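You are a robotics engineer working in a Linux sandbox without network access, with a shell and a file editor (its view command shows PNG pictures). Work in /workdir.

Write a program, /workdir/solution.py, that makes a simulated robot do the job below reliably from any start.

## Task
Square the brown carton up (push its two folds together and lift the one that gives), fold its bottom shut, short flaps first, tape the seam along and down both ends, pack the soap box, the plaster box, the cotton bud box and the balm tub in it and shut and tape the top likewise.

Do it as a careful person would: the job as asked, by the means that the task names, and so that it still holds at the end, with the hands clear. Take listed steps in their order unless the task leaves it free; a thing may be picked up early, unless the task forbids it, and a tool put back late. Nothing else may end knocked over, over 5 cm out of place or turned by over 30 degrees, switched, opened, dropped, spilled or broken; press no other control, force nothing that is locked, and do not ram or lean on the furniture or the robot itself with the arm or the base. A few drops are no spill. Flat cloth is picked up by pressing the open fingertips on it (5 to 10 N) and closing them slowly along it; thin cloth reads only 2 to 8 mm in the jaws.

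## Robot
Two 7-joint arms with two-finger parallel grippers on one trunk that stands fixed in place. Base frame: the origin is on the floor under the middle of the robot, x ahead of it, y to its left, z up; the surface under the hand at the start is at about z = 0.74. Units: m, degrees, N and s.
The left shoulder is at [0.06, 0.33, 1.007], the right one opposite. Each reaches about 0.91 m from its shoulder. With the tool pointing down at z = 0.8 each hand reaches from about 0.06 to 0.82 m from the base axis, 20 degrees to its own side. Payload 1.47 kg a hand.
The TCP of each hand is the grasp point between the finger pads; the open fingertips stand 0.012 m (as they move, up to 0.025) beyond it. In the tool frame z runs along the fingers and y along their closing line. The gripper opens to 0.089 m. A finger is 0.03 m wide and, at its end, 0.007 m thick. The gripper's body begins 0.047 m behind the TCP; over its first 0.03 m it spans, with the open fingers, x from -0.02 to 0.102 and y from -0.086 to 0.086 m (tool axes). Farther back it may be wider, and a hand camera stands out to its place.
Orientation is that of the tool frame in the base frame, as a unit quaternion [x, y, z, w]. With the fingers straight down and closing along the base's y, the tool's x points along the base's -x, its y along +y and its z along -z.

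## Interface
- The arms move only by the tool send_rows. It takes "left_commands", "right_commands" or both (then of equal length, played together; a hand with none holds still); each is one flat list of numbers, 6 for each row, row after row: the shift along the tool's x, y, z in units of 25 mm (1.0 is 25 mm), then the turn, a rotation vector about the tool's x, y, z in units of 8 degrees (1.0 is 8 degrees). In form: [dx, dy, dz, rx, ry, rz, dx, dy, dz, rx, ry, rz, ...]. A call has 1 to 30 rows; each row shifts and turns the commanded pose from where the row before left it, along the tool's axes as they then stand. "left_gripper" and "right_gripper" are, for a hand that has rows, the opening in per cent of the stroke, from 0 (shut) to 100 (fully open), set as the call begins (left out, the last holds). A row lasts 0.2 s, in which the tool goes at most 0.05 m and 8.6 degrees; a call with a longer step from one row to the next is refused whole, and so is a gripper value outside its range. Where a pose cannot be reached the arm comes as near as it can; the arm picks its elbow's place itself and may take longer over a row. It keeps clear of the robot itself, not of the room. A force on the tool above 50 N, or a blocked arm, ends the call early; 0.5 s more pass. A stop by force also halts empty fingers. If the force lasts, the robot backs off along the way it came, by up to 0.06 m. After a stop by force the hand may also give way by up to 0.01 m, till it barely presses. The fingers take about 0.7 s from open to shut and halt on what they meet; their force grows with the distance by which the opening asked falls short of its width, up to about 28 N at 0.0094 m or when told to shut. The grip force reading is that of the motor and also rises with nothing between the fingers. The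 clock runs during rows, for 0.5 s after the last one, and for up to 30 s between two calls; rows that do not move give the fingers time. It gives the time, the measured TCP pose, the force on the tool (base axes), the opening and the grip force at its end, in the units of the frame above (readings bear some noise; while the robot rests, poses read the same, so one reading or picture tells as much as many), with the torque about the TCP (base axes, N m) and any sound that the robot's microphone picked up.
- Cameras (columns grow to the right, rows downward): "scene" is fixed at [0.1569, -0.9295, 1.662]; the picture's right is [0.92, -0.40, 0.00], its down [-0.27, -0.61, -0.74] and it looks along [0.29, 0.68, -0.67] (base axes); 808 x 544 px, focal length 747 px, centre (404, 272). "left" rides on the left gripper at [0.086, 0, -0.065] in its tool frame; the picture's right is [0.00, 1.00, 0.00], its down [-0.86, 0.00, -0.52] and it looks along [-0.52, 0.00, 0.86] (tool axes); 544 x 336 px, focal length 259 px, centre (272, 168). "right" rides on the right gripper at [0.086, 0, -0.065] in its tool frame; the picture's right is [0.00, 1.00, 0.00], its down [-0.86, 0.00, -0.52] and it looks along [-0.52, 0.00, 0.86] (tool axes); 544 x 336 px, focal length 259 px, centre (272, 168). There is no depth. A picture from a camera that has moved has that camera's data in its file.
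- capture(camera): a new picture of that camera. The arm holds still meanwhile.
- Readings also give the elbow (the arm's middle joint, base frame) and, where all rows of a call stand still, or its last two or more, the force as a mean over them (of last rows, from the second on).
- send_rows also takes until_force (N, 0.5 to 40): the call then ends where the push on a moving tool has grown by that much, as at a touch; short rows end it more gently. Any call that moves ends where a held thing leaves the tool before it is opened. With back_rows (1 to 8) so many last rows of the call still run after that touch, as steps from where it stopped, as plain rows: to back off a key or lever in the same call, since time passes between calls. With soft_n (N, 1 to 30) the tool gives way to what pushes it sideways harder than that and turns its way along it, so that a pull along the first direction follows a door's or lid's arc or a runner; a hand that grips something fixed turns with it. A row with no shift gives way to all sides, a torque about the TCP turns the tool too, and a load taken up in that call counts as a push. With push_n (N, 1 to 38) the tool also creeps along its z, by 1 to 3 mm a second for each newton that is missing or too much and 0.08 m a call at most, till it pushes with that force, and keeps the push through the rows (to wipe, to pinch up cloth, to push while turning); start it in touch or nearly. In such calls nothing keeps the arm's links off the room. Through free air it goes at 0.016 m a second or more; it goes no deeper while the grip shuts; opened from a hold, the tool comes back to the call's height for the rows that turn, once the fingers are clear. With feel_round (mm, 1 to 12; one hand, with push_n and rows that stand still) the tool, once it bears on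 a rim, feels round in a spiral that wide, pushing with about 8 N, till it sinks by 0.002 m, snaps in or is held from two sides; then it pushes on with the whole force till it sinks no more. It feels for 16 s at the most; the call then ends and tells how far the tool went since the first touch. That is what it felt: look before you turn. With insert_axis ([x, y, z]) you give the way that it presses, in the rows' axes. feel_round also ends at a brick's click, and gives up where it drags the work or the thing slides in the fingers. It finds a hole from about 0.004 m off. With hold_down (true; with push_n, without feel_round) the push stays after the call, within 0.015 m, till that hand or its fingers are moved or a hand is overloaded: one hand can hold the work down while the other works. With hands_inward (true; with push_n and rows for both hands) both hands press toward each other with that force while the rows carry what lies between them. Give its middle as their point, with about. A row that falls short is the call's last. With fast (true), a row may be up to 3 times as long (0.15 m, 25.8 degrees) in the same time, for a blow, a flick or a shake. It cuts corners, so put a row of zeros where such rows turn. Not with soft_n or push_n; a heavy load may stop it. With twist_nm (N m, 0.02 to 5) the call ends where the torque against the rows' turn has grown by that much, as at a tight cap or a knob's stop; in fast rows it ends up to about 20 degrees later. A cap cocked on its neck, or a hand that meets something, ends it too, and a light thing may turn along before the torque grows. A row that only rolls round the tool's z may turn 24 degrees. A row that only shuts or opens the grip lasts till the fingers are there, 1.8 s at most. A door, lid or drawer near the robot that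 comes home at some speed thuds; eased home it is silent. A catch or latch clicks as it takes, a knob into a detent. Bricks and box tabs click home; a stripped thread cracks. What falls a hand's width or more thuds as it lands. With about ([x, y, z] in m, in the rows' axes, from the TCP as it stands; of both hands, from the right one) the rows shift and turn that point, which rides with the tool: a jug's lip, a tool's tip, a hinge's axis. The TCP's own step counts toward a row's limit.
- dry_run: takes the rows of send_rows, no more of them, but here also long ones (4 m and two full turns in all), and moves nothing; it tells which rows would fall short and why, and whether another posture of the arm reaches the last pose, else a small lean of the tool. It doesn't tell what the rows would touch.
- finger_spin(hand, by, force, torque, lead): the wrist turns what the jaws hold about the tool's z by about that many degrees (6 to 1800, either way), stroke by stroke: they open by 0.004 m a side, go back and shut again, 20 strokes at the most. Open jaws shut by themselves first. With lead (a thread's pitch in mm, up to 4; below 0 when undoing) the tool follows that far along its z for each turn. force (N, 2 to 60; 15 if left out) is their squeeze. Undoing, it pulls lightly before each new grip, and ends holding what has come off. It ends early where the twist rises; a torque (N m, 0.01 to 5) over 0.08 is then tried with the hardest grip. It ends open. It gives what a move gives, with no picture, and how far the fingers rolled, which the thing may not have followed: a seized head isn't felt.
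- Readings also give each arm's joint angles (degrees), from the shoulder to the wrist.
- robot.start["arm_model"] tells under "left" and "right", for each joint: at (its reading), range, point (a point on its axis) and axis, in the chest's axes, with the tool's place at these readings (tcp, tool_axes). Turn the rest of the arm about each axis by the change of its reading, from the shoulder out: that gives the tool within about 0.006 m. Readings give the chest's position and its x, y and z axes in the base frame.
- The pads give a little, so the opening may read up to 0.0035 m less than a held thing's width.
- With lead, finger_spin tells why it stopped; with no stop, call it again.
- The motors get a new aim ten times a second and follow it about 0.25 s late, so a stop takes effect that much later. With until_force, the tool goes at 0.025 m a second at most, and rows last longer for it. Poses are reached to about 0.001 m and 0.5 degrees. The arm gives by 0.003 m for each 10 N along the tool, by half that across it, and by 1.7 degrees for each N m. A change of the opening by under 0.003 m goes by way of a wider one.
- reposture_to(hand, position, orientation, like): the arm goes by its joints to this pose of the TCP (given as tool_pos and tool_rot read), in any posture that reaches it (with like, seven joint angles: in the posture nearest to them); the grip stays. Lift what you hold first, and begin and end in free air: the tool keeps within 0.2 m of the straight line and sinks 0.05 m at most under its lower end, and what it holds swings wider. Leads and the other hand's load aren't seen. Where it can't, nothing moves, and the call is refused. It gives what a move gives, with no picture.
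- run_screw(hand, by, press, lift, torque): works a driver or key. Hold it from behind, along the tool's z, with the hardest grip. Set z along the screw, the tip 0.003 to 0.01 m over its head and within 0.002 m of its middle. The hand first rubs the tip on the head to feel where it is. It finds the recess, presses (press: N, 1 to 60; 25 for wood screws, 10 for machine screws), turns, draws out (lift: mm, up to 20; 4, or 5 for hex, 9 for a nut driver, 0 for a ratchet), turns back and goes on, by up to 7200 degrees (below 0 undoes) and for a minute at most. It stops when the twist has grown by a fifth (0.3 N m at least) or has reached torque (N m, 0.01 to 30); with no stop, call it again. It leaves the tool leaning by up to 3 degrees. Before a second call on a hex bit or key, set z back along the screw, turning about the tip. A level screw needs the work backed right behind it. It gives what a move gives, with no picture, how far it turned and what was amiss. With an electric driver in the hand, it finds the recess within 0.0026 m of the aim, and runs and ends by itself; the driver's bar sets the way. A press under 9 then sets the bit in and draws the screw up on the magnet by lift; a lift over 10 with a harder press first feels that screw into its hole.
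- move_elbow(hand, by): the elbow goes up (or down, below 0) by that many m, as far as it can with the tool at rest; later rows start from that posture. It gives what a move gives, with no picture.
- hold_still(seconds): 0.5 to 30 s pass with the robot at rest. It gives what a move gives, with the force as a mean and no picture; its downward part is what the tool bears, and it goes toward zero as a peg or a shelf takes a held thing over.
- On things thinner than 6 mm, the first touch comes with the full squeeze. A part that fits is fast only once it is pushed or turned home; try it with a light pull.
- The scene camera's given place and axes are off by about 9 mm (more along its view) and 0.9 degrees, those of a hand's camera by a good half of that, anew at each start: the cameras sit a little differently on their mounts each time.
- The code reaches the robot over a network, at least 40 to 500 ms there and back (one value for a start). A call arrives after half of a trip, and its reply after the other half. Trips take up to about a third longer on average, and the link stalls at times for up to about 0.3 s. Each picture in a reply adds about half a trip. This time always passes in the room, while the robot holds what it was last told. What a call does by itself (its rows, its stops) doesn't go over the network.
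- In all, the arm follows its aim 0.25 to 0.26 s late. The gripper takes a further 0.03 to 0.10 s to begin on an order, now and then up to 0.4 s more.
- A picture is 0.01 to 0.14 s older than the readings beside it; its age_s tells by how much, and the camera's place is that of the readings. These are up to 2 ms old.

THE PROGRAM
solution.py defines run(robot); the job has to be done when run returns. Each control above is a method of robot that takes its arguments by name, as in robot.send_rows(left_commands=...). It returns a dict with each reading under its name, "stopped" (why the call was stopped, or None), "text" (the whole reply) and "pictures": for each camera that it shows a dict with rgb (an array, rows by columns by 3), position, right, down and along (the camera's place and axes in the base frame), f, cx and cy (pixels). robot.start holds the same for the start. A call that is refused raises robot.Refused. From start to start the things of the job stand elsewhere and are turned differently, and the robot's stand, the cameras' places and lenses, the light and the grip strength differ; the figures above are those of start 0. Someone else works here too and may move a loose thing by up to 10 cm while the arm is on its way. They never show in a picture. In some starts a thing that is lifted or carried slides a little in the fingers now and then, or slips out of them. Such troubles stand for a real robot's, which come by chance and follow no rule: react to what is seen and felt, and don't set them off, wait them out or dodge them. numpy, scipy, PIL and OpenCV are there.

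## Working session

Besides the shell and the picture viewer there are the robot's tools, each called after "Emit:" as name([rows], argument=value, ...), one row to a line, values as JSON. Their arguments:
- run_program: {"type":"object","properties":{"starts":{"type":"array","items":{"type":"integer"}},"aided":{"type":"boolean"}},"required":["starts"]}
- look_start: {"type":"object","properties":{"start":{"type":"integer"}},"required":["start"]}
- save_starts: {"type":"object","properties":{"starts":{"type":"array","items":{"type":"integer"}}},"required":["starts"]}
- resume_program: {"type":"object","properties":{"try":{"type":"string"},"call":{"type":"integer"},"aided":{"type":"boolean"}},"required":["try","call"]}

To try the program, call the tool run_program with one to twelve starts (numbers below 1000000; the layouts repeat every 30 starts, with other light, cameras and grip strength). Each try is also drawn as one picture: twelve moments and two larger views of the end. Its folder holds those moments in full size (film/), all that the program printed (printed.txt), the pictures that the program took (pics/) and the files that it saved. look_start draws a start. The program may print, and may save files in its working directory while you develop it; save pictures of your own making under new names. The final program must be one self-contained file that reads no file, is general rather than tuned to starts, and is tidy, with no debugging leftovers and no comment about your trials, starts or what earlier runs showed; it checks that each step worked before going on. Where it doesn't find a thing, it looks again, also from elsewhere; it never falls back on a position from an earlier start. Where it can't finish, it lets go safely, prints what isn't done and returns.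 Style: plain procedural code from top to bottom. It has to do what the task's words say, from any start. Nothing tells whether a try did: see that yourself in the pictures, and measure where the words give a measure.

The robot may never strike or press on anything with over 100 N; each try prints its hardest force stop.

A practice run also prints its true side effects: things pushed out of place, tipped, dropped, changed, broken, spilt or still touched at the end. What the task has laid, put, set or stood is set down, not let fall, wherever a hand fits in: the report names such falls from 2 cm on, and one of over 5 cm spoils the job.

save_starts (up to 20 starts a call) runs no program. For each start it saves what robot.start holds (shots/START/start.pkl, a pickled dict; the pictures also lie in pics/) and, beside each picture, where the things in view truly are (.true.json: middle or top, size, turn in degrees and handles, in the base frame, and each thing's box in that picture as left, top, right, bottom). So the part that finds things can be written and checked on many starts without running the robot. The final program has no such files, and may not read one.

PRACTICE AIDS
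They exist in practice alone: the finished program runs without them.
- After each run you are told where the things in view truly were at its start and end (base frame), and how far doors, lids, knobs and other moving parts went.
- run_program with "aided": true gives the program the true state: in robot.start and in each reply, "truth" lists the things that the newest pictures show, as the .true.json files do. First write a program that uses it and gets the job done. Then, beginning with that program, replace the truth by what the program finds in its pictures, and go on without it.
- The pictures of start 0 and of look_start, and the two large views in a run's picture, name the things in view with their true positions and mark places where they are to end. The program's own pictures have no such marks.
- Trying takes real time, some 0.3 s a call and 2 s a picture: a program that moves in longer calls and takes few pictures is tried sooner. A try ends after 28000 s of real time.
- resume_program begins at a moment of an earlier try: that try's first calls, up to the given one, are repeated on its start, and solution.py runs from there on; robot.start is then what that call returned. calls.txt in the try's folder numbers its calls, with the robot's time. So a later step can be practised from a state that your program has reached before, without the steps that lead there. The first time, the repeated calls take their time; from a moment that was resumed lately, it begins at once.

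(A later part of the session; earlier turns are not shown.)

```bash
cd /workdir; wc -l src/*.py; cat src/a_base.py
```

```text
  307 src/a_base.py
  308 src/b_see.py
   42 src/b_truth.py
  577 src/c_steps.py
  229 src/d_mend.py
 1463 total
"""Square a flat carton, shut and tape its bottom, pack four goods in it, shut and tape its top.

Lengths are in metres and angles in degrees. A pose is (position, 3 x 3 axes) of a TCP. A carton's
own level axes are u (along its length, to the left) and v (across it, away from the robot).
"""
import re
from contextlib import suppress
from itertools import product

import cv2
import numpy as np
from scipy.spatial.transform import Rotation

X, Y, Z = np.eye(3)
HANDS = ("left", "right")
SIDES = {"left": 1, "right": -1}
TABLE = 0.74

# The gripper, in tool axes.
STROKE = 0.089
TIP = 0.0243
WRIST = 0.27
CAMERA_AT = np.array([0.086, 0.0, -0.065])
CAMERA_AXES = np.array([[0, -0.8565, -0.5163], [1, 0, 0], [0, -0.5163, 0.8565]])
# Wrist joint angles that pick an arm's posture.
CAMERA_FAR, CAMERA_OUT, CAMERA_UP, FROM_NEAR = (0, 70, 0), (20, 60, 90), (75, 55, -145), (-70, 20, 90)

# The carton: half its outer length, width and shut height, and the height of its middle by stance.
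HALF_L, HALF_W, HALF_H, FLAP = 0.113, 0.0785, 0.0525, 0.075
STANCES = {"lying": 0, "bottom up": 90, "upright": -90}
MIDDLE = {"lying": 0.0785, "bottom up": 0.126, "upright": 0.0525}

# The tape gun, in its own axes: x from handle to nose, z up as it lies.
ROLLER, ROLLER_R = np.array([0.142, -0.0505, 0.0]), 0.012
GUN_HUB = np.array([0.0368, 0.0095, 0.0])
GUN_NOSE = np.array([0.152, -0.019, -0.029])
GUN_GRIP = np.array([-0.095, -0.017, -0.006])
GUN_HALF = 0.029
GUN_MASS_AT = np.array([0.035, 0.0, 0.0])

# The goods: width, length and height.
GOODS = {"soap box": (0.052, 0.082, 0.030), "plaster box": (0.050, 0.075, 0.026),
         "cotton bud box": (0.050, 0.085, 0.034), "balm tub": (0.052, 0.052, 0.033)}
TRAY_TOP = TABLE + 0.006

# Colours as a hue, its tolerance and the least saturation, in the plane of log(red / green) and log(blue / green).
COLOURS = {"card": (-47, 23, 0.16), "tape": (-52, 20, 0.3), "red": (0, 24, 0.3), "soap box": (-81, 11, 0.25),
           "plaster box": (0, 20, 0.3), "cotton bud box": (135, 28, 0.26), "balm tub": (-150, 28, 0.2)}

S = {}


class Trouble(Exception):
    """A step did not go as it should."""


# ---------------------------------------------------------------- geometry

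def sin(a):
    return np.sin(np.radians(a))


def cos(a):
    return np.cos(np.radians(a))


def norm(v):
    return float(np.linalg.norm(v))


def unit(v):
    return np.asarray(v, float) / norm(v)


def turn(axis, angle):
    x, y, z = unit(axis)
    k = np.array([[0, -z, y], [z, 0, -x], [-y, x, 0]])
    return np.eye(3) + sin(angle) * k + (1 - cos(angle)) * k @ k


def rotvec(axes):
    return Rotation.from_matrix(axes).as_rotvec()


def tool_axes(z, x):
    z = unit(z)
    x = unit(x - z * (x @ z))
    return np.column_stack([x, np.cross(z, x), z])


def closing_along(y, z):
    return tool_axes(y, z)[:, [1, 2, 0]]


def heading(axes):
    return float(np.degrees(np.arctan2(axes[1, 0], axes[0, 0])))


def tip_length(width):
    return float(np.interp(width, [0, 0.0127, 0.036, 0.0623, STROKE], [TIP, 0.0251, 0.0246, 0.0208, 0.0123]))


def place(point, axes, offset):
    """The pose that brings a point of the tool (offset) to a point in the room."""
    return point - axes @ np.asarray(offset, float), axes


def shifted(pose, by):
    return pose[0] + by, pose[1]


def camera_pose(target, along, distance, down):
    """The pose from which a hand's camera looks at the target, with its picture's down as given."""
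    view = tool_axes(along, down)
    camera = np.column_stack([-view[:, 1], view[:, 0], view[:, 2]])
    return place(target - view[:, 2] * distance, Rotation.from_matrix(camera @ CAMERA_AXES.T).as_matrix(), CAMERA_AT)


# ---------------------------------------------------------------- arm model

def shoulder(hand):
    return np.array([0.06, 0.33 * SIDES[hand], 1.007])


def forward(hand, joints):
    """The TCP's position and axes, the Jacobian and the elbow at these joint angles."""
    model, chest = S["robot"].start["arm_model"][hand], np.array(S["robot"].start["chest position"])
    axes, shift, points, hinges = np.eye(3), np.zeros(3), [], []
    for axis, point, rest, angle in zip(model["axis"], model["point"], model["at"], joints):
        point = chest + point
        points.append(axes @ point + shift)
        hinges.append(axes @ unit(axis))
        step = turn(axis, angle - rest)
        shift, axes = shift + axes @ (point - step @ point), axes @ step
    tcp, hinges = axes @ (chest + model["tcp"]) + shift, np.array(hinges)
    jacobian = np.vstack([np.cross(hinges, tcp - points).T, 0.3 * hinges.T])
    return tcp, Rotation.from_matrix(axes @ np.array(model["tool_axes"]).T).as_matrix(), jacobian, points[3]


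def solve(hand, pose, joints):
    limits = np.array(S["robot"].start["arm_model"][hand]["range"])
    for _ in range(80):
        tcp, axes, jacobian, _ = forward(hand, joints)
        error = np.r_[pose[0] - tcp, 0.3 * rotvec(pose[1] @ axes.T)]
        if norm(error) < 2e-4:
            return joints
        step = jacobian.T @ np.linalg.solve(jacobian @ jacobian.T + 1e-4 * np.eye(6), error)
        joints = np.clip(joints + np.degrees(step * min(1, 0.3 / np.abs(step).max())), limits[:, 0] + 3, limits[:, 1] - 3)
    raise Trouble("a pose is out of the %s arm's reach" % hand)


def posture(hand, pose, wrist):
    """Joint angles for a pose, with the wrist near the given angles and the elbow high."""
    limits = np.array(S["robot"].start["arm_model"][hand]["range"])

    def cost(q):
        return 0.02 * (((2 * q - limits.sum(1)) / (limits[:, 1] - limits[:, 0])) ** 8).sum() - forward(hand, q)[3][2]

    joints = solve(hand, pose, np.array([25, 15, 0, 120, *wrist], float))
    for _ in range(60):
        free = np.linalg.svd(forward(hand, joints)[2])[2][-1]
        slope = cost(joints + free) - cost(joints - free)
        if abs(slope) < 2e-5:
            break
        joints = solve(hand, pose, joints - free * np.clip(slope * 4000, -6, 6))
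    return joints


# ---------------------------------------------------------------- moving

def reading(hand, name):
    return np.array(S["now"][hand + "_" + name], float)


def measured(hand):
    return reading(hand, "tool_pos"), Rotation.from_quat(reading(hand, "tool_rot")).as_matrix()


def between(a, b, count):
    spin = rotvec(a[1].T @ b[1])
    return [(a[0] + (b[0] - a[0]) * k, a[1] @ Rotation.from_rotvec(spin * k).as_matrix())
            for k in np.linspace(0, 1, count + 1)[1:]]


def commands(start, path):
    rows = []
    for a, b in zip([start] + path, path):
        rows += [*(a[1].T @ (b[0] - a[0]) / 0.025), *(np.degrees(rotvec(a[1].T @ b[1])) / 8)]
    return [float(x) for x in rows]


def note(reply):
    S["now"] = reply
    for line in re.findall(r"heard:(.*)", reply["text"]):
        S["heard"] += re.findall(r"[a-z]+", line)


def play(paths, widths=None, **options):
    """Run the hands along their lists of poses. Returns False where a touch ended the move."""
    count = len(next(iter(paths.values())))
    while count:
        call = dict(options)
        before = {hand: measured(hand) for hand in HANDS}
        for hand, path in paths.items():
            call[hand + "_commands"] = commands(S[hand], path[:30])
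            S[hand] = path[:30][-1]
            if widths and hand in widths:
                call[hand + "_gripper"] = float(np.clip(100 * widths[hand] / STROKE, 0, 100))
        note(S["robot"].send_rows(**call))
        stopped, short = S["now"]["stopped"], "out of reach" in S["now"]["text"]
        if stopped or short:
            for hand in HANDS:
                if hand in paths:
                    S[hand] = measured(hand)
                elif stopped and "measured one" in stopped:
                    # A stop also takes the push off a hand that stands still.
                    note(S["robot"].send_rows(**{hand + "_commands": commands(before[hand], between(before[hand], S[hand], 2))}))
        for hand, (least, _) in list(S["holding"].items()):
            if reading(hand, "width") < least:
                del S["holding"][hand]
                raise Trouble("a thing slipped out of the %s hand" % hand)
        if short:
            raise Trouble("a pose is out of reach")
        if stopped and "as was asked" in stopped:
            return False
        if stopped and "left the tool" not in stopped:
            raise Trouble("the arm met something")
        if stopped:
            # Fingers that merely lift off a surface stop the call too: go on from where the hands are.
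            row = int(re.search(r"row (\d+)", stopped).group(1)) - 1
            paths = {hand: between(S[hand], path[min(row, count - 1)], 3) + path[row + 1:] for hand, path in paths.items()}
        else:
            paths = {hand: path[30:] for hand, path in paths.items()}
        count = len(next(iter(paths.values())))
    return True


def go(targets, step=0.04, spin=8.0, rows=1, widths=None, **options):
    """Move the hands straight to their poses, by at most step and spin a row."""
    for hand, (position, axes) in targets.items():
        rows = max(rows, norm(position - S[hand][0]) / step, np.degrees(norm(rotvec(S[hand][1].T @ axes))) / spin)
    return play({hand: between(S[hand], pose, int(np.ceil(rows))) for hand, pose in targets.items()}, widths, **options)


def sweep(poses_at, values, widths=None, **options):
    """Move through poses_at(value), one row for each value."""
    stations = [poses_at(value) for value in values]
    return play({hand: [poses[hand] for poses in stations] for hand in stations[0]}, widths, **options)


def span(a, b, step):
    return np.linspace(a, b, int(abs(b - a) / step) + 2)[1:]


def shift(hand, by, **options):
    return go({hand: shifted(S[hand], by)}, **options)


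def grip(hand, width):
    go({hand: S[hand]}, rows=4, widths={hand: width})


def wait(seconds):
    note(S["robot"].hold_still(seconds=seconds))


def swing(hand, pose, wrist):
    """Take an empty hand through free air to a pose, in the posture that the wrist angles pick."""
    start, goal = reading(hand, "joint angles"), posture(hand, pose, wrist)
    lowest = min(S[hand][0][2], pose[0][2])
    for k in np.linspace(0, 1, int(np.abs(goal - start).max() / 70) + 2)[1:]:
        joints = start + (goal - start) * k
        position, axes = pose if k == 1 else forward(hand, joints)[:2]
        position = np.maximum(position, [-1, -1, lowest])
        joints = solve(hand, (position, axes), joints)
        note(S["robot"].reposture_to(hand=hand, position=position.tolist(), like=joints.tolist(),
                                     orientation=Rotation.from_matrix(axes).as_quat().tolist()))
        if S["now"]["stopped"]:
            S[hand] = measured(hand)
            raise Trouble("the arm met something")
        S[hand] = (position, axes)


def rise(hands=HANDS, height=1.0):
    """Lift the hands straight up to a height where they clear all things on the table."""
    low = {hand: shifted(S[hand], Z * (height - S[hand][0][2])) for hand in hands if S[hand][0][2] < height - 0.005}
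    if low:
        go(low, step=0.03)


def release(hand, width):
    del S["holding"][hand]
    grip(hand, width)


def advance(hand, pose, move=go, **options):
    """Move into a narrow place, and keep the way back out of it."""
    S["way out"][hand].append(S[hand])
    move({hand: pose}, **options)


def touch(targets, force=8, **options):
    """Move where nothing should be in the way, and stop where something is."""
    if not go(targets, until_force=force, **options):
        raise Trouble("a hand met something on its way")
```

```bash
cd /workdir; cat src/b_see.py
```

```text
# ---------------------------------------------------------------- shapes
# A shape is a list of convex parts, each an array of its corners.

def slab(origin, *edges):
    return origin + np.array(list(product((0, 1), repeat=3))) @ np.array(edges)


def drum(middle, radius, half):
    ring = middle + radius * np.column_stack([cos(np.arange(0, 360, 15)), sin(np.arange(0, 360, 15)), np.zeros(24)])
    return np.vstack([ring - Z * half, ring + Z * half])


def carton_shape(box):
    """The four walls, then the bottom's and the top's flaps, each in the order left, right, front, back."""
    u, angle = box["u"], box["angle"]
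    roll = turn(u, STANCES[box["stance"]])
    up, back = roll @ box["v"], roll @ Z
    across, left = sin(angle) * back - cos(angle) * u, sin(angle) * u + cos(angle) * back
    walls = [(0.11 * u, 0.075 * across, left, 0.047), (-0.11 * u, 0.075 * across, -left, 0.047),
             (-0.075 * across, 0.11 * u, -back, 0.051), (0.075 * across, 0.11 * u, back, 0.051)]
    parts = [slab(box["mid"] + at - half - 0.0505 * up, 2 * half, 0.101 * up, 0.003 * out) for at, half, out, _ in walls]
    for end, flaps in ((-up, box["bottom"]), (up, box["top"])):
        for (at, half, out, hinge), fold in zip(walls, flaps):
            half, face = half - 0.004 * unit(half), cos(fold) * out + sin(fold) * end
            corner = box["mid"] + at + hinge * end + 0.0015 * (out - face) - half
            parts.append(slab(corner, 2 * half, FLAP * (cos(fold) * end - sin(fold) * out), 0.003 * face))
    return parts


def gun_shape(gun, names=("handle", "roll", "roller")):
    """The named parts of the tape gun."""
    if "gun parts" not in S:
        handle = [slab([-0.1525, -0.0275, -0.0155] + 0.003 * (1 - e), *np.diag([0.129, 0.021, 0.031] - 0.006 * (1 - e))) for e in np.eye(3)]
        S["gun parts"] = {"handle": np.vstack(handle), "roll": drum(GUN_HUB, 0.054, 0.025), "roller": drum(ROLLER, ROLLER_R, 0.028)}
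    return [gun[0] + S["gun parts"][name] @ gun[1].T for name in names]


def good_shape(name, good):
    size = np.array(GOODS[name])
    part = drum(np.zeros(3), size[0] / 2, size[2] / 2) if name == "balm tub" else slab(-size / 2, *np.diag(size))
    return [good[0] + part @ good[1].T]


def nudge_pose(pose, by):
    return pose[0] + by[:3], Rotation.from_rotvec(np.radians(by[3:])).as_matrix() @ pose[1]


def upper_end(box):
    return "top" if box["stance"] == "upright" else "bottom"


def nudge_box(box, by):
    """The carton shifted and turned on the table, with its walls and upper flaps bent a little."""
    u, angle, end = turn(Z, by[2]) @ box["u"], box["angle"] + by[3] * sin(box["angle"]), upper_end(box)
    height = 0.004 + 0.075 * sin(angle) if box["stance"] == "lying" else MIDDLE[box["stance"]]
    mid = np.array([box["mid"][0] + by[0], box["mid"][1] + by[1], TABLE + height])
    return {**box, "mid": mid, "u": u, "v": np.cross(u, Z), "angle": angle, end: box[end] + by[4:8]}


# ---------------------------------------------------------------- pictures

def photo(hand):
    """A view from a hand's camera: its place, and its colours against the white of the table."""
    picture = S["robot"].capture(camera=hand)["pictures"][hand]
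    light = np.log(cv2.GaussianBlur(picture["rgb"].astype(np.float32), (0, 0), 0.7) + 4)
    tint, bright = light[..., ::2] - light[..., 1:2], light.mean(2)
    tint -= S["white"].setdefault(hand, np.median(tint[bright > np.percentile(bright, 60)], 0))
    shade = np.percentile(bright, 90) - bright
    return {"hand": hand, "position": np.array(picture["position"]), "axes": np.column_stack([picture["right"], picture["down"], picture["along"]]),
            "f": picture["f"], "centre": np.array([picture["cx"], picture["cy"]]) - 0.5, "tint": tint,
            "hue": np.degrees(np.arctan2(tint[..., 1], tint[..., 0])), "saturation": np.linalg.norm(tint, axis=2),
            "shade": shade, "black": (shade > 0.95) & (np.linalg.norm(tint, axis=2) < 0.2)}


def coloured(view, name):
    hue, tolerance, least = COLOURS[name]
    return (np.abs((view["hue"] - hue + 180) % 360 - 180) < tolerance) & (view["saturation"] > least)


def evidence(own, unknown=False):
    """For each pixel: 1 where it has the thing's colour, -1 where it has not, 0 where something may hide the thing."""
    return np.where(own, 1, np.where(unknown, 0, -1)).astype(np.float32)


def camera(view):
    """A view's true place and axes, with the error of the camera's mount taken out."""
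    offset, axes = nudge_pose((0, np.eye(3)), S["mount"][view["hand"]])
    return view["position"] + view["axes"] @ offset, view["axes"] @ axes


def project(view, points):
    position, axes = camera(view)
    local = (points - position) @ axes
    return view["centre"] + view["f"] * local[:, :2] / np.maximum(local[:, 2:], 0.02)


def blobs(view, mask, height):
    """Where the largest patches of a mask lie in the room, if they are at this height."""
    position, axes = camera(view)
    _, _, stats, middles = cv2.connectedComponentsWithStats(mask.astype(np.uint8))
    rays = [axes @ [*(middles[k] - view["centre"]) / view["f"], 1] for k in 1 + np.argsort(-stats[1:, 4])[:4] if stats[k, 4] > 25]
    return [position + ray * (height - position[2]) / ray[2] for ray in rays if ray[2] < -0.2]


def silhouette(view, parts):
    mask = np.zeros(view["hue"].shape, np.uint8)
    for pixels in np.split(project(view, np.vstack(parts)), np.cumsum([len(part) for part in parts[:-1]])):
        cv2.fillConvexPoly(mask, cv2.convexHull(np.int32(16 * pixels)), 1, shift=4)
    return mask > 0


def outline(view, parts):
    """Points on a shape's outline in a view, as weights of the shape's corners, and the outline's normals there."""
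    corners = np.vstack(parts)
    pixels, firsts = project(view, corners), np.cumsum([0] + [len(part) for part in parts])
    hulls = [a + cv2.convexHull(np.float32(pixels[a:b]), returnPoints=False)[:, 0] for a, b in zip(firsts, firsts[1:])]
    a, b = np.concatenate(hulls), np.concatenate([np.roll(hull, -1) for hull in hulls])
    length = np.linalg.norm(pixels[b] - pixels[a], axis=1) + 1e-9
    normals = (pixels[b] - pixels[a])[:, ::-1] * [1, -1] / length[:, None]
    counts = np.minimum(np.ceil(length / 5), 120).astype(int)
    edge = np.repeat(np.arange(len(a)), counts)
    share = np.concatenate([(np.arange(count) + 0.5) / count for count in counts])[:, None]
    weights = np.eye(len(corners))[a[edge]] * (1 - share) + np.eye(len(corners))[b[edge]] * share
    at = project(view, weights @ corners)
    keep = (length[edge] > 1.5) & np.all((at > 3) & (at < 2 * view["centre"] - 3), 1)
    for step in (0.3, 3.0):
        beyond = (at + step * normals[edge]) @ normals.T - (pixels[a] * normals).sum(1)
        keep &= np.maximum.reduceat(beyond, np.cumsum([0] + [len(hull) for hull in hulls[:-1]]), axis=1).min(1) > 0
    return weights[keep], normals[edge][keep]


def edges(field, at, normals, reach):
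    """How far along each normal the thing's colour ends (NaN: nowhere near), and whether the place is in plain sight."""
    steps = np.arange(-reach - 3, reach + 4)
    grid = np.float32(at[:, None] + steps[:, None] * normals[:, None])
    windows = np.lib.stride_tricks.sliding_window_view(cv2.remap(field, grid[..., 0], grid[..., 1], cv2.INTER_LINEAR), 7, 1)
    inside, outside = windows[..., :3].mean(2), windows[..., 4:].mean(2)
    score = np.where((inside > 0.6) & (outside < -0.6), inside - outside - 0.5 * np.abs(steps[3:-3]) / reach, 0)
    best, rows = score.argmax(1), np.arange(len(at))
    offsets = np.where(score[rows, best] > 0, steps[3:-3][best] + windows[rows, best, 1:6].sum(1) / 2, np.nan)
    return offsets, (windows[:, reach] != 0).all(1)


def fit(sights, nudge, guess, spread):
    """Nudge a guess, by about the spread, till its outlines lie on the edges that the pictures show.

    A sight is a view, the evidence in it and a function that gives the shape for a guess.
    Returns the fitted guess and its merit: the points of the outline that agree, times their share of those in plain sight."""
    spread, moved = np.array(spread, float), np.zeros(len(spread))

    def misses(moved):
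        state = nudge(guess, moved * spread)
        return np.concatenate([((project(view, weights @ np.vstack(shape(state))) - target) * normals).sum(1)
                               for view, shape, weights, normals, target in marks] + [np.zeros(0)])

    for reach in (24, 14, 8, 5, 4, 4):
        marks, plain, state = [], 0, nudge(guess, moved * spread)
        for view, field, shape in sights:
            weights, normals = outline(view, shape(state))
            if len(weights):
                at = project(view, weights @ np.vstack(shape(state)))
                offsets, visible = edges(field, at, normals, reach)
                found = np.isfinite(offsets)
                marks.append((view, shape, weights[found], normals[found], (at + offsets[:, None] * normals)[found]))
                plain += (found | visible).sum()
        miss, step = misses(moved), np.zeros(len(spread))
        slopes = np.column_stack([misses(moved + 0.01 * d) - miss for d in np.eye(len(spread))]) / 0.01
        for _ in range(6):
            weighted = slopes.T / (reach ** 2 + 9 * (miss + slopes @ step) ** 2)
            step = -np.linalg.solve(weighted @ slopes + np.eye(len(spread)), weighted @ miss + moved)
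        moved += step
    agree = int((np.abs(misses(moved)) < 2).sum())
    return nudge(guess, moved * spread), agree ** 2 / max(plain, 1)


def locate(sights, nudge, guesses, spread, least):
    """Fit the first guess, which is favoured, and those that cover most of the thing's colour. Returns the best fit, or None where it does not convince."""
    if not guesses:
        return None
    ranked = sorted(guesses[1:], key=lambda guess: -sum(field[silhouette(view, shape(guess))].sum() for view, field, shape in sights))
    fits = [fit(sights, nudge, guess, spread) for guess in guesses[:1] + ranked[:8]]
    best = np.argmax([merit * (1.08 if k == 0 else 1) for k, (_, merit) in enumerate(fits)])
    found, merit = fit(sights, nudge, fits[best][0], spread)
    S['q']=round(merit)
    return found if merit >= least else None


# ---------------------------------------------------------------- finding things

def carton_sights(views):
    return [(view, evidence(coloured(view, "card"), np.any([view["black"]] + [coloured(view, name) for name in GOODS], 0)), carton_shape)
            for view in views]


def carton_in(views, boxes, least, reach=0.12):
    """The carton as one of the boxes, shifted by up to the reach."""
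    steps = np.arange(-reach, reach + 0.001, 0.03)
    guesses = [nudge_box(box, np.r_[x, y, yaw, np.zeros(5)]) for box, x, y, yaw in product(boxes, steps, steps, (-25, 0, 25))]
    return locate(carton_sights(views), nudge_box, boxes + guesses, [0.02, 0.02, 10, 5, 4, 4, 4, 4], least * len(views))


def see_carton(hands, others=()):
    """Look at the carton. The others are further ways that it may be by now."""
    views = [photo(hand) for hand in hands]
    box = carton_in(views, [S["box"]] + [nudge_box({**S["box"], **other}, np.zeros(8)) for other in others], 27)
    if box is None:
        raise Trouble("the carton is not where it should be")
    S["box"], S["views"] = box, views
    return box


def calibrate(views, box):
    """Fit the carton and the mounts of both cameras together. Returns the carton, or None where the views disagree."""
    def nudge(guess, by):
        S["mount"] = {"left": by[8:14], "right": by[14:]}
        return nudge_box(guess, by)

    for _ in range(2):
        box, merit = fit(carton_sights(views), nudge, box, [0.02, 0.02, 10, 5, 4, 4, 4, 4] + 2 * (3 * [0.005] + 3 * [0.6]))
    S['q']=round(merit)
    return box if merit > 60 * len(views) else None


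def taped(view, box):
    """Whether the tape's track differs from the card beside it, down the end wall that faces the camera and along the near half of the seam."""
    end = SIDES[view["hand"]] * box["u"]
    spots = [(HALF_L * end - Z * depth, 0.055) for depth in (0.012, 0.022, 0.032)] + [(s * end, 0.035) for s in (0.1, 0.075, 0.05, 0.025)]
    across, tint = np.outer([-0.013, -0.007, 0.007, 0.013, -0.046, -0.038, 0.038, 0.046], box["v"]), cv2.blur(view["tint"], (3, 3))
    S['q']=[]
    for spot, least in spots:
        pixels = np.float32(project(view, box["mid"] + Z * HALF_H + spot + across))
        tints = cv2.remap(tint, pixels[:, :1], pixels[:, 1:], cv2.INTER_LINEAR, borderMode=cv2.BORDER_REPLICATE)[:, 0]
        S['q'].append(round(100*norm(tints[:4].mean(0) - tints[4:].mean(0))))
        if norm(tints[:4].mean(0) - tints[4:].mean(0)) < least:
            return False
    return True


def resting(view, mask, shape, anchor, tilts, floor):
    """Poses of a thing at each tilt and any heading, with its lowest point on the floor and its anchor on a patch of the mask."""
    poses = []
    for axes in tilts:
        height = floor - np.vstack(shape((0, axes)))[:, 2].min() + axes[2] @ anchor
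        for spot, yaw in product(blobs(view, mask, height), range(0, 360, 20)):
            poses.append((spot - turn(Z, yaw) @ axes @ anchor, turn(Z, yaw) @ axes))
    return poses


def leeway(views):
    """How far a fit may move a thing. Only several views tell its height and tilt."""
    return [0.02, 0.02, 0.0025, 1.2, 1.2, 15] if len(views) == 1 else [0.02, 0.02, 0.015, 15, 15, 15]


def gun_in(views, guesses):
    """The tape gun near one of the guesses."""
    sights = []
    for view in views:
        red, card, carton = coloured(view, "red"), coloured(view, "card"), silhouette(view, carton_shape(S["box"]))
        sights += [(view, evidence(red, view["black"]), lambda gun: gun_shape(gun, ["handle"])),
                   (view, evidence(red | card & ~carton, view["black"] | card), lambda gun: gun_shape(gun, ["handle", "roll"]))]
    return locate(sights, nudge_pose, guesses, leeway(views), 35 * len(views))


def gun_guesses(view, tilts, floor=TABLE):
    return resting(view, coloured(view, "red"), gun_shape, GUN_GRIP, tilts, floor)


def held(seat):
    """The gun's pose in tool axes, for the place of its grip and three angles."""
    axes = turn(Z, seat[4]) @ turn(X, seat[5]) @ turn(Y, -seat[3]) @ np.diag([1.0, -1, -1])
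    return seat[:3] - axes @ GUN_GRIP, axes


def see_held_gun():
    """Find how the gun sits in the right hand's fingers. Returns whether it was seen."""
    view, hand = photo("right"), measured("right")
    red, tape, black = coloured(view, "red"), coloured(view, "tape"), view["black"]

    def sight(field, *names):
        return view, field, lambda seat: gun_shape((hand[0] + hand[1] @ held(seat)[0], hand[1] @ held(seat)[1]), names)

    # The roll's face mirrors the room at this angle, so its rim is told by its shade and not by its colour.
    sights = [sight(evidence(red, black), "handle"), sight(evidence(tape, black | red), "roll"), sight(evidence(black, tape | red), "roller"),
              sight(evidence(tape | red | (view["shade"] > 0.45)), "handle", "roll")]
    guesses = [np.array([x, 0, z, tilt, 0, 0]) for x, z, tilt in product((-0.018, -0.008, 0.002), (0.015, 0.03, 0.045), range(72, 115, 4))]
    seat = locate(sights, np.add, guesses, [0.008, 0.001, 0.008, 5, 1, 0.7], 25)
    if seat is not None:
        S["held"] = held(seat)
    return seat is not None


def good_evidence(view, name):
    mask = cv2.morphologyEx(coloured(view, name).astype(np.uint8), cv2.MORPH_CLOSE, np.ones((3, 3)))
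    for contour in cv2.findContours(mask, cv2.RETR_EXTERNAL, cv2.CHAIN_APPROX_SIMPLE)[0]:
        cv2.fillConvexPoly(mask, cv2.convexHull(contour), 1)
    fingers = view["black"] & (np.arange(len(mask)) > 190)[:, None]
    return evidence((mask > 0) & ~fingers, fingers)


def good_in(views, name, floor=TRAY_TOP):
    """One of the goods, resting on any of its faces at about the floor's height."""
    sights = [(view, good_evidence(view, name), lambda good: good_shape(name, good)) for view in views]
    guesses = resting(views[0], sights[0][1] > 0, sights[0][2], np.zeros(3), (np.eye(3), turn(Y, 90), turn(X, 90)), floor)
    return locate(sights, nudge_pose, [good for good in guesses if good[1][1].sum() > 0], leeway(views), 14 * len(views))
```

```bash
cd /workdir; sed -n 1,300p src/c_steps.py
```

```text
# ---------------------------------------------------------------- the carton

def approach_carton(poses_at, wrist=None, widths=None, others=()):
    """Bring the hands to poses over the carton and look, till the carton stays where it was seen."""
    for _ in range(4):
        box = S["box"]
        if wrist:
            rise()
            for hand, pose in poses_at(box).items():
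                swing(hand, shifted(pose, Z * max(0, 1.0 - pose[0][2])), wrist)
        go(poses_at(box), rows=4, widths=widths)
        wrist, seen = None, see_carton(poses_at(box), others)
        if norm(seen["mid"] - box["mid"]) < 0.025 and seen["u"] @ box["u"] > cos(8):
            return seen
    raise Trouble("the carton does not stay in its place")


def look_down(hand, x, y, height=0.45, lean=0):
    """A view of a place on the table from high above, with the fingers open."""
    rise([hand])
    swing(hand, camera_pose(np.array([x, y, TABLE]), turn(Y, lean) @ -Z, height, -X), CAMERA_FAR)
    grip(hand, STROKE)
    return photo(hand)


def survey():
    """Find the flat carton, learn from it how the cameras sit, and pick the place to work at."""
    for x in (0.47, 0.56, 0.42):
        S["mount"] = {hand: np.zeros(6) for hand in HANDS}
        views = [look_down("right", x, -0.17), look_down("left", x, 0.26)]
        flat = {"u": Y, "v": X, "angle": 2.0, "stance": "lying", "bottom": np.zeros(4), "top": np.zeros(4)}
        box = carton_in(views[:1], [{**flat, "mid": spot} for spot in blobs(views[0], coloured(views[0], "card"), TABLE + 0.007)], 42, 0.03)
        if box:
            go({hand: camera_pose(box["mid"] + 0.17 * side * Y, -Z, 0.38, turn(Z, -70 * side) @ -X) for hand, side in SIDES.items()})
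            box = calibrate(views + [photo(hand) for hand in HANDS], box)
        if box:
            x, y = front_wall(box)[:2]
            S.update(box=box, work=np.array([max(0.405, x - 0.087), max(-0.135, y - 0.155), TABLE]), leaflet=np.array([x + 0.185, y - 0.05, TABLE]))
            S["home"] = (np.array([x + 0.08, y - 0.40, TABLE + GUN_HALF]), np.eye(3))
            return
    raise Trouble("the flat carton is not to be seen")


def front_wall(box):
    """The middle of the wall that a lying carton rests on, at the table's height."""
    point = box["mid"] + box["u"] * 0.075 * cos(box["angle"])
    return np.array([point[0], point[1], TABLE])


def pressed_together(u, least):
    return min(side * reading(hand, "contact_force") @ u for hand, side in SIDES.items()) > least


def square_up():
    """Push the two folds together, lift the right one, and bend the walls past square so that they spring back to it."""
    gap = 0.030

    def left_edge(box, s, lean):
        axes = tool_axes(-sin(lean) * box["u"] - cos(lean) * Z, box["v"])
        return place(front_wall(box) + s * box["u"] + Z * (0.0003 + 0.014 * sin(lean)), axes, [0, 0.007, TIP])

    def right_edge(box, s, height, lean):
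        axes = tool_axes(sin(lean) * box["u"] - cos(lean) * Z, box["v"])
        return place(front_wall(box) + s * box["u"] + Z * height, axes, [0, gap / 2, tip_length(gap)])

    def outside(box, margin, lift=0.0):
        start = box["angle"] if box["angle"] > 10 else 2
        return {"left": shifted(left_edge(box, 0.11 + margin, 10), Z * lift),
                "right": right_edge(box, -0.11 - 0.15 * cos(start) - margin, 0.008 + 0.15 * (sin(start) - sin(2)) + lift, 20)}

    box = approach_carton(lambda b: outside(b, 0.014, 0.07), CAMERA_FAR, {"left": 0, "right": gap})
    u, start = box["u"], box["angle"] if box["angle"] > 10 else 2
    touch(outside(box, 0.014, 0.004))
    go(outside(box, 0.014), rows=2)
    squeeze = np.interp(start, [0, 10, 30, 80], [0.017, 0.017, 0.006, 0.002])
    go(outside(box, -squeeze), rows=10)
    if start < 10 and not pressed_together(u, 5):
        raise Trouble("the fingertips did not get the folds")
    (left, left_axes), (right, right_axes) = measured("left"), measured("right")
    left_fold = (left + left_axes @ [0, 0.007, TIP] - front_wall(box)) @ u
    hinge = (right + right_axes @ [0, gap / 2, tip_length(gap)] - front_wall(box)) @ u + 0.15 * cos(start)

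    def opening(angle):
        slide = 0.04 * (angle - start) / (90 - start)
        push = np.interp(angle, [0, 10, 30, 80], [0.018, 0.018, 0.006, 0.002])
        sag = np.interp(angle, [0, 20, 60, 80], [0, 0, 0.005, 0.007])
        return {"left": left_edge(box, left_fold - slide - push, np.interp(angle, [20, 70], [10, 25])),
                "right": right_edge(box, hinge - slide + (push - 0.15) * cos(angle), 0.008 + 0.15 * (sin(angle) - sin(2)) - sag, 20)}

    def top_edge(angle, sag=None, lean=0):
        sag = np.interp(angle, [85, 110, 125], [0.005, 0.003, 0.001]) if sag is None else sag
        return {"right": right_edge(box, hinge - 0.04 - 0.15 * cos(angle), 0.0065 + 0.15 * sin(angle) - sag, lean)}

    angles = np.r_[span(2, 15, 1.3), span(15, 80, 2.6)]
    sweep(opening, angles[angles > min(start, 79)])
    go({"left": shifted(S["left"], u * 0.002), **top_edge(86, 0.010, 10)}, rows=6)
    go({"left": shifted(S["left"], u * 0.003), **top_edge(92, 0.007, 2)}, rows=6)
    shift("left", u * 0.012 + Z * 0.004, rows=3)
    shift("left", u * 0.02 + Z * 0.06)
    shift("left", u * 0.10 + Z * 0.12)
    sweep(top_edge, span(92, 135, 3))
    wait(22)
    sweep(top_edge, span(135, 105, 3))
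    go(top_edge(100, -0.02), rows=4)
    shift("right", -u * 0.10 + Z * 0.10)
    S["box"] = {**box, "mid": front_wall(box) - u * 0.04 + Z * MIDDLE["lying"], "angle": 90.0}
    box = approach_carton(over_ends, CAMERA_UP, others=[{"angle": angle} for angle in (2.0, 35.0, 65.0)])
    if abs(box["angle"] - 90) > 8:
        raise Trouble("the carton is not square")


def at_ends(point, u, tilt, reach):
    """Both hands with their fingertips on the end walls, reach from the point, swung by tilt about u."""
    down = turn(u, tilt) @ -Z
    return {hand: place(point + side * reach * u, tool_axes(-side * cos(38) * u + sin(38) * down, -down), [0.015, 0, tip_length(0.056)])
            for hand, side in SIDES.items()}


def over_ends(box):
    return at_ends(np.array([box["mid"][0], box["mid"][1], 0.97]), box["u"], 0, 0.20)


def work_spot(stance):
    """Where the carton is to stand: within reach of both hands, and clear of the tape gun."""
    x, y = S["work"][:2]
    x, y = {"bottom up": (x, y), "lying": (x - 0.02, y + 0.04), "upright": (x, -0.085)}[stance]
    return np.array([x, max(y, S["home"][0][1] + 0.235), TABLE])


def in_place(box):
    return box["stance"] == S["stance"] and norm((box["mid"] - work_spot(S["stance"]))[:2]) < 0.03 and box["u"] @ Y > cos(13)


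def approach_work(*arguments, **options):
    box = approach_carton(*arguments, **options)
    if not in_place(box):
        raise Trouble("the carton has left the place of work")
    return box


def carry_carton(tilt, end_tilt, stance):
    """Press the carton between the hands, turn it about its length and set it down at the place of work."""
    spot, above = work_spot(stance), 0.03 if stance == "upright" else 0.0
    box = approach_carton(over_ends, CAMERA_UP, dict.fromkeys(HANDS, 0.052))
    S["stance"] = stance
    if box["stance"] == stance:
        if in_place(box):
            return
        tilt = end_tilt = 0
    u, hold = box["u"], box["mid"] + Z * above
    rest = spot + Z * MIDDLE[stance] + turn(Y, end_tilt - tilt) @ Z * above

    def carried(k, lift):
        point = hold + (rest - hold) * k
        swung = abs(end_tilt - tilt) * k
        point[2] = TABLE + (hold[2] - TABLE) * cos(swung) + (rest[2] - TABLE) * sin(swung) + lift
        return at_ends(point, unit(u + (Y - u) * k), tilt + (end_tilt - tilt) * k, 0.107)

    touch(at_ends(hold + Z * 0.04, u, tilt, 0.15))
    touch(at_ends(hold, u, tilt, 0.128))
    go(carried(0, 0), step=0.004)
    if not pressed_together(u, 3):
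        raise Trouble("the hands do not hold the carton")
    # The fingers open a little on the way, so that one of them may lift off the wall without ending the move.
    stations = [(0, 0.008), (0, 0.016)] + [(k, 0.016) for k in span(0, 1, 0.05)] + [(1, lift) for lift in span(0.016, 0, 0.003)]
    sweep(lambda station: carried(*station), stations, dict.fromkeys(HANDS, 0.056))
    go(at_ends(rest, Y, end_tilt, 0.12), step=0.004, widths=dict.fromkeys(HANDS, 0.06))
    go(at_ends(rest + Z * 0.03, Y, end_tilt, 0.15), step=0.015)
    S["box"] = {**box, "mid": spot + Z * MIDDLE[stance], "u": Y, "v": X, "stance": stance}
    if approach_carton(over_ends, others=[{"stance": box["stance"]}])["stance"] != stance:
        raise Trouble("the carton did not come to stand " + stance)


def folded(box, *angles):
    """The carton's upper flaps, folded in by these angles: left, right, front, back."""
    return {upper_end(box): np.array(angles, float)}


def fold_short_flaps():
    """Fold both short flaps in together, far enough and for long enough that they stay down."""
    def pressing(box, angle, off=0.0, lift=0.0):
        poses = {}
        for hand, side in SIDES.items():
            inward = -side * box["u"]
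            along, out = sin(angle) * inward + cos(angle) * Z, sin(angle) * Z - cos(angle) * inward
            point = box["mid"] - 0.1115 * inward + Z * (0.047 + lift) + 0.055 * along + (0.0015 + off) * out
            edge = -0.015 * np.clip((105 - angle) / 15, -1, 1)
            poses[hand] = place(point, tool_axes(sin(15) * inward - cos(15) * Z, -inward), [edge, 0, TIP])
        return poses

    def hovering(box):
        return pressing(box, 0, 0.03, 0.07)

    box = approach_work(hovering, CAMERA_OUT, {"left": 0, "right": 0})
    deepest = 138 if box["stance"] == "upright" else 142
    touch(pressing(box, 0, 0.025))
    go(pressing(box, 0), step=0.008)
    sweep(lambda angle: pressing(box, angle), np.r_[span(0, 130, 6), span(130, deepest, 3)])
    wait(30)
    sweep(lambda angle: pressing(box, angle), span(deepest, 60, 6))
    go(pressing(box, 45, lift=0.07), step=0.02)
    S["box"] = {**box, **folded(box, 86, 86, 0, 0)}
    box = approach_carton(hovering, others=[folded(box, *angles, 0, 0) for angles in ((10, 86), (86, 10), (10, 10))])
    if min(box[upper_end(box)][:2]) < 60:
        raise Trouble("a short flap does not stay down")


def from_near(box):
    """The left hand's axes for holding the seam, leaning back out of the tape gun's way."""
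    back = sin(28) * box["u"] - cos(28) * box["v"]
    return tool_axes(-sin(55) * back - cos(55) * Z, -back)


def on_seam(box, s, lift):
    """The left hand with one open fingertip on each long flap."""
    return place(box["mid"] + s * box["u"] + Z * (HALF_H + lift), from_near(box), [-0.015, 0, tip_length(0.06)])


def fold_long_flaps():
    """Fold both long flaps shut and leave the left hand holding them."""
    def pressing(box, angle, off=0.0, lift=0.0):
        u, poses = box["u"], {}
        for hand, side in SIDES.items():
            inward = side * box["v"]
            along, out = sin(angle) * inward + cos(angle) * Z, sin(angle) * Z - cos(angle) * inward
            radius = np.interp(angle, [40, 90], [0.052, 0.064 if side > 0 else 0.052])
            point = box["mid"] - 0.0765 * inward + Z * (0.051 + lift) + radius * along + (0.0015 + off) * out
            point -= u * (0.06 if side > 0 else 0.078)
            axes = from_near(box) if side > 0 else tool_axes(sin(28) * u - cos(28) * Z + sin(8) * box["v"], -u)
            poses[hand] = place(point + out * (0.015 * abs(axes[:, 0] @ out) + 0.007 * abs(axes[:, 1] @ out)), axes, [0, 0, TIP])
        return poses

    def hovering(box):
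        return pressing(box, 0, 0.02, 0.07)

    rise()
    swing("right", shifted(hovering(S["box"])["right"], Z * 0.03 - Y * 0.05), CAMERA_OUT)
    swing("left", shifted(hovering(S["box"])["left"], Z * 0.04 + Y * 0.12), FROM_NEAR)
    box = approach_work(hovering, widths={"left": 0, "right": 0})
    u, v = box["u"], box["v"]
    touch(pressing(box, 0, 0.02))
    go(pressing(box, 0), step=0.008)
    sweep(lambda angle: pressing(box, angle), span(0, 94, 5))
    for width in (0.02, 0.04, 0.06):
        point = box["mid"] - 0.057 * u - 0.020 * v + Z * 0.056
        go({"left": place(point, from_near(box), [-0.015, width / 2 + 0.0035, tip_length(width)])}, rows=2, widths={"left": width})
    go({"left": on_seam(box, -0.031, -0.010)}, rows=3)
    S["way out"]["left"] = [on_seam(box, -0.031, 0.06)]
    shift("right", Z * 0.02, step=0.005)
    shift("right", Z * 0.09 - u * 0.09)
    S["box"] = {**box, **folded(box, 90, 90, 90, 90)}
    see_carton(["right"])
    check_hold()


def check_hold():
    """The left hand has to press on the flaps, and with both fingertips."""
    axes, force = measured("left")[1], reading("left", "contact_force")
    moment = reading("left", "moment") - np.cross(axes @ [-0.015, 0, tip_length(0.06)], force)
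    if force[2] < 6 or abs(np.cross(Z, moment) @ axes[:, 1]) > 0.025 * force[2]:
        raise Trouble("the long flaps are not held shut")


# ---------------------------------------------------------------- the tape gun

def about_nose(gun, angle, lean, lift=0.0, at=GUN_GRIP):
    """The right hand at the handle of a gun that lay on either face and is tipped up about its nose."""
    face = np.sign(gun[1][2, 2])
    axes, mirror = gun[1] * [1, face, face], [1, face, 1]
    point = gun[0] + axes @ (GUN_NOSE * mirror + turn(Y, angle) @ ((at - GUN_NOSE) * mirror)) + Z * lift
    return {"right": place(point, axes @ turn(Y, -lean) @ np.diag([face, -face, -1]), [0, 0, 0.0245])}


def level(gun):
    """The pose of a gun that lies on a face, without the tilt that a fit leaves."""
    return np.array([gun[0][0], gun[0][1], TABLE + GUN_HALF]), tool_axes(Z * gun[1][2, 2], gun[1][:, 0])


def lift_gun(gun):
    """Pinch the handle lightly, tip the gun up till it hangs from the fingers, then grip it hard."""
    for _ in range(3):
        go(about_nose(gun, 0, 0, 0.2), widths={"right": 0.056})
        touch(about_nose(gun, 0, 0, 0.07))
        guess, gun = gun, gun_in([photo("right")], [gun])
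        if gun is None:
            raise Trouble("the tape gun is no longer where it was")
        gun = level(gun)
        if norm(gun[0] - guess[0]) < 0.015:
            break
    if not S["astray"]:
        S["home"] = gun
    touch(about_nose(gun, 0, 0, 0.04))
    touch(about_nose(gun, 0, 0), 6)
    go(about_nose(gun, 0, 0), rows=5, widths={"right": 0.0187})
    if not 0.0195 < reading("right", "width") < 0.026:
        grip("right", 0.056)
        raise Trouble("the fingers did not get the gun's handle")
    S["astray"], S["holding"]["right"], S["held"] = "tape gun", (0.012, None), held([0, 0, 0.028, 90 + 7 * gun[1][2, 2], 0, 0])
    sweep(lambda angle: about_nose(gun, angle, 0.52 * angle), span(0, 65, 2.5))
    grip("right", 0)
```

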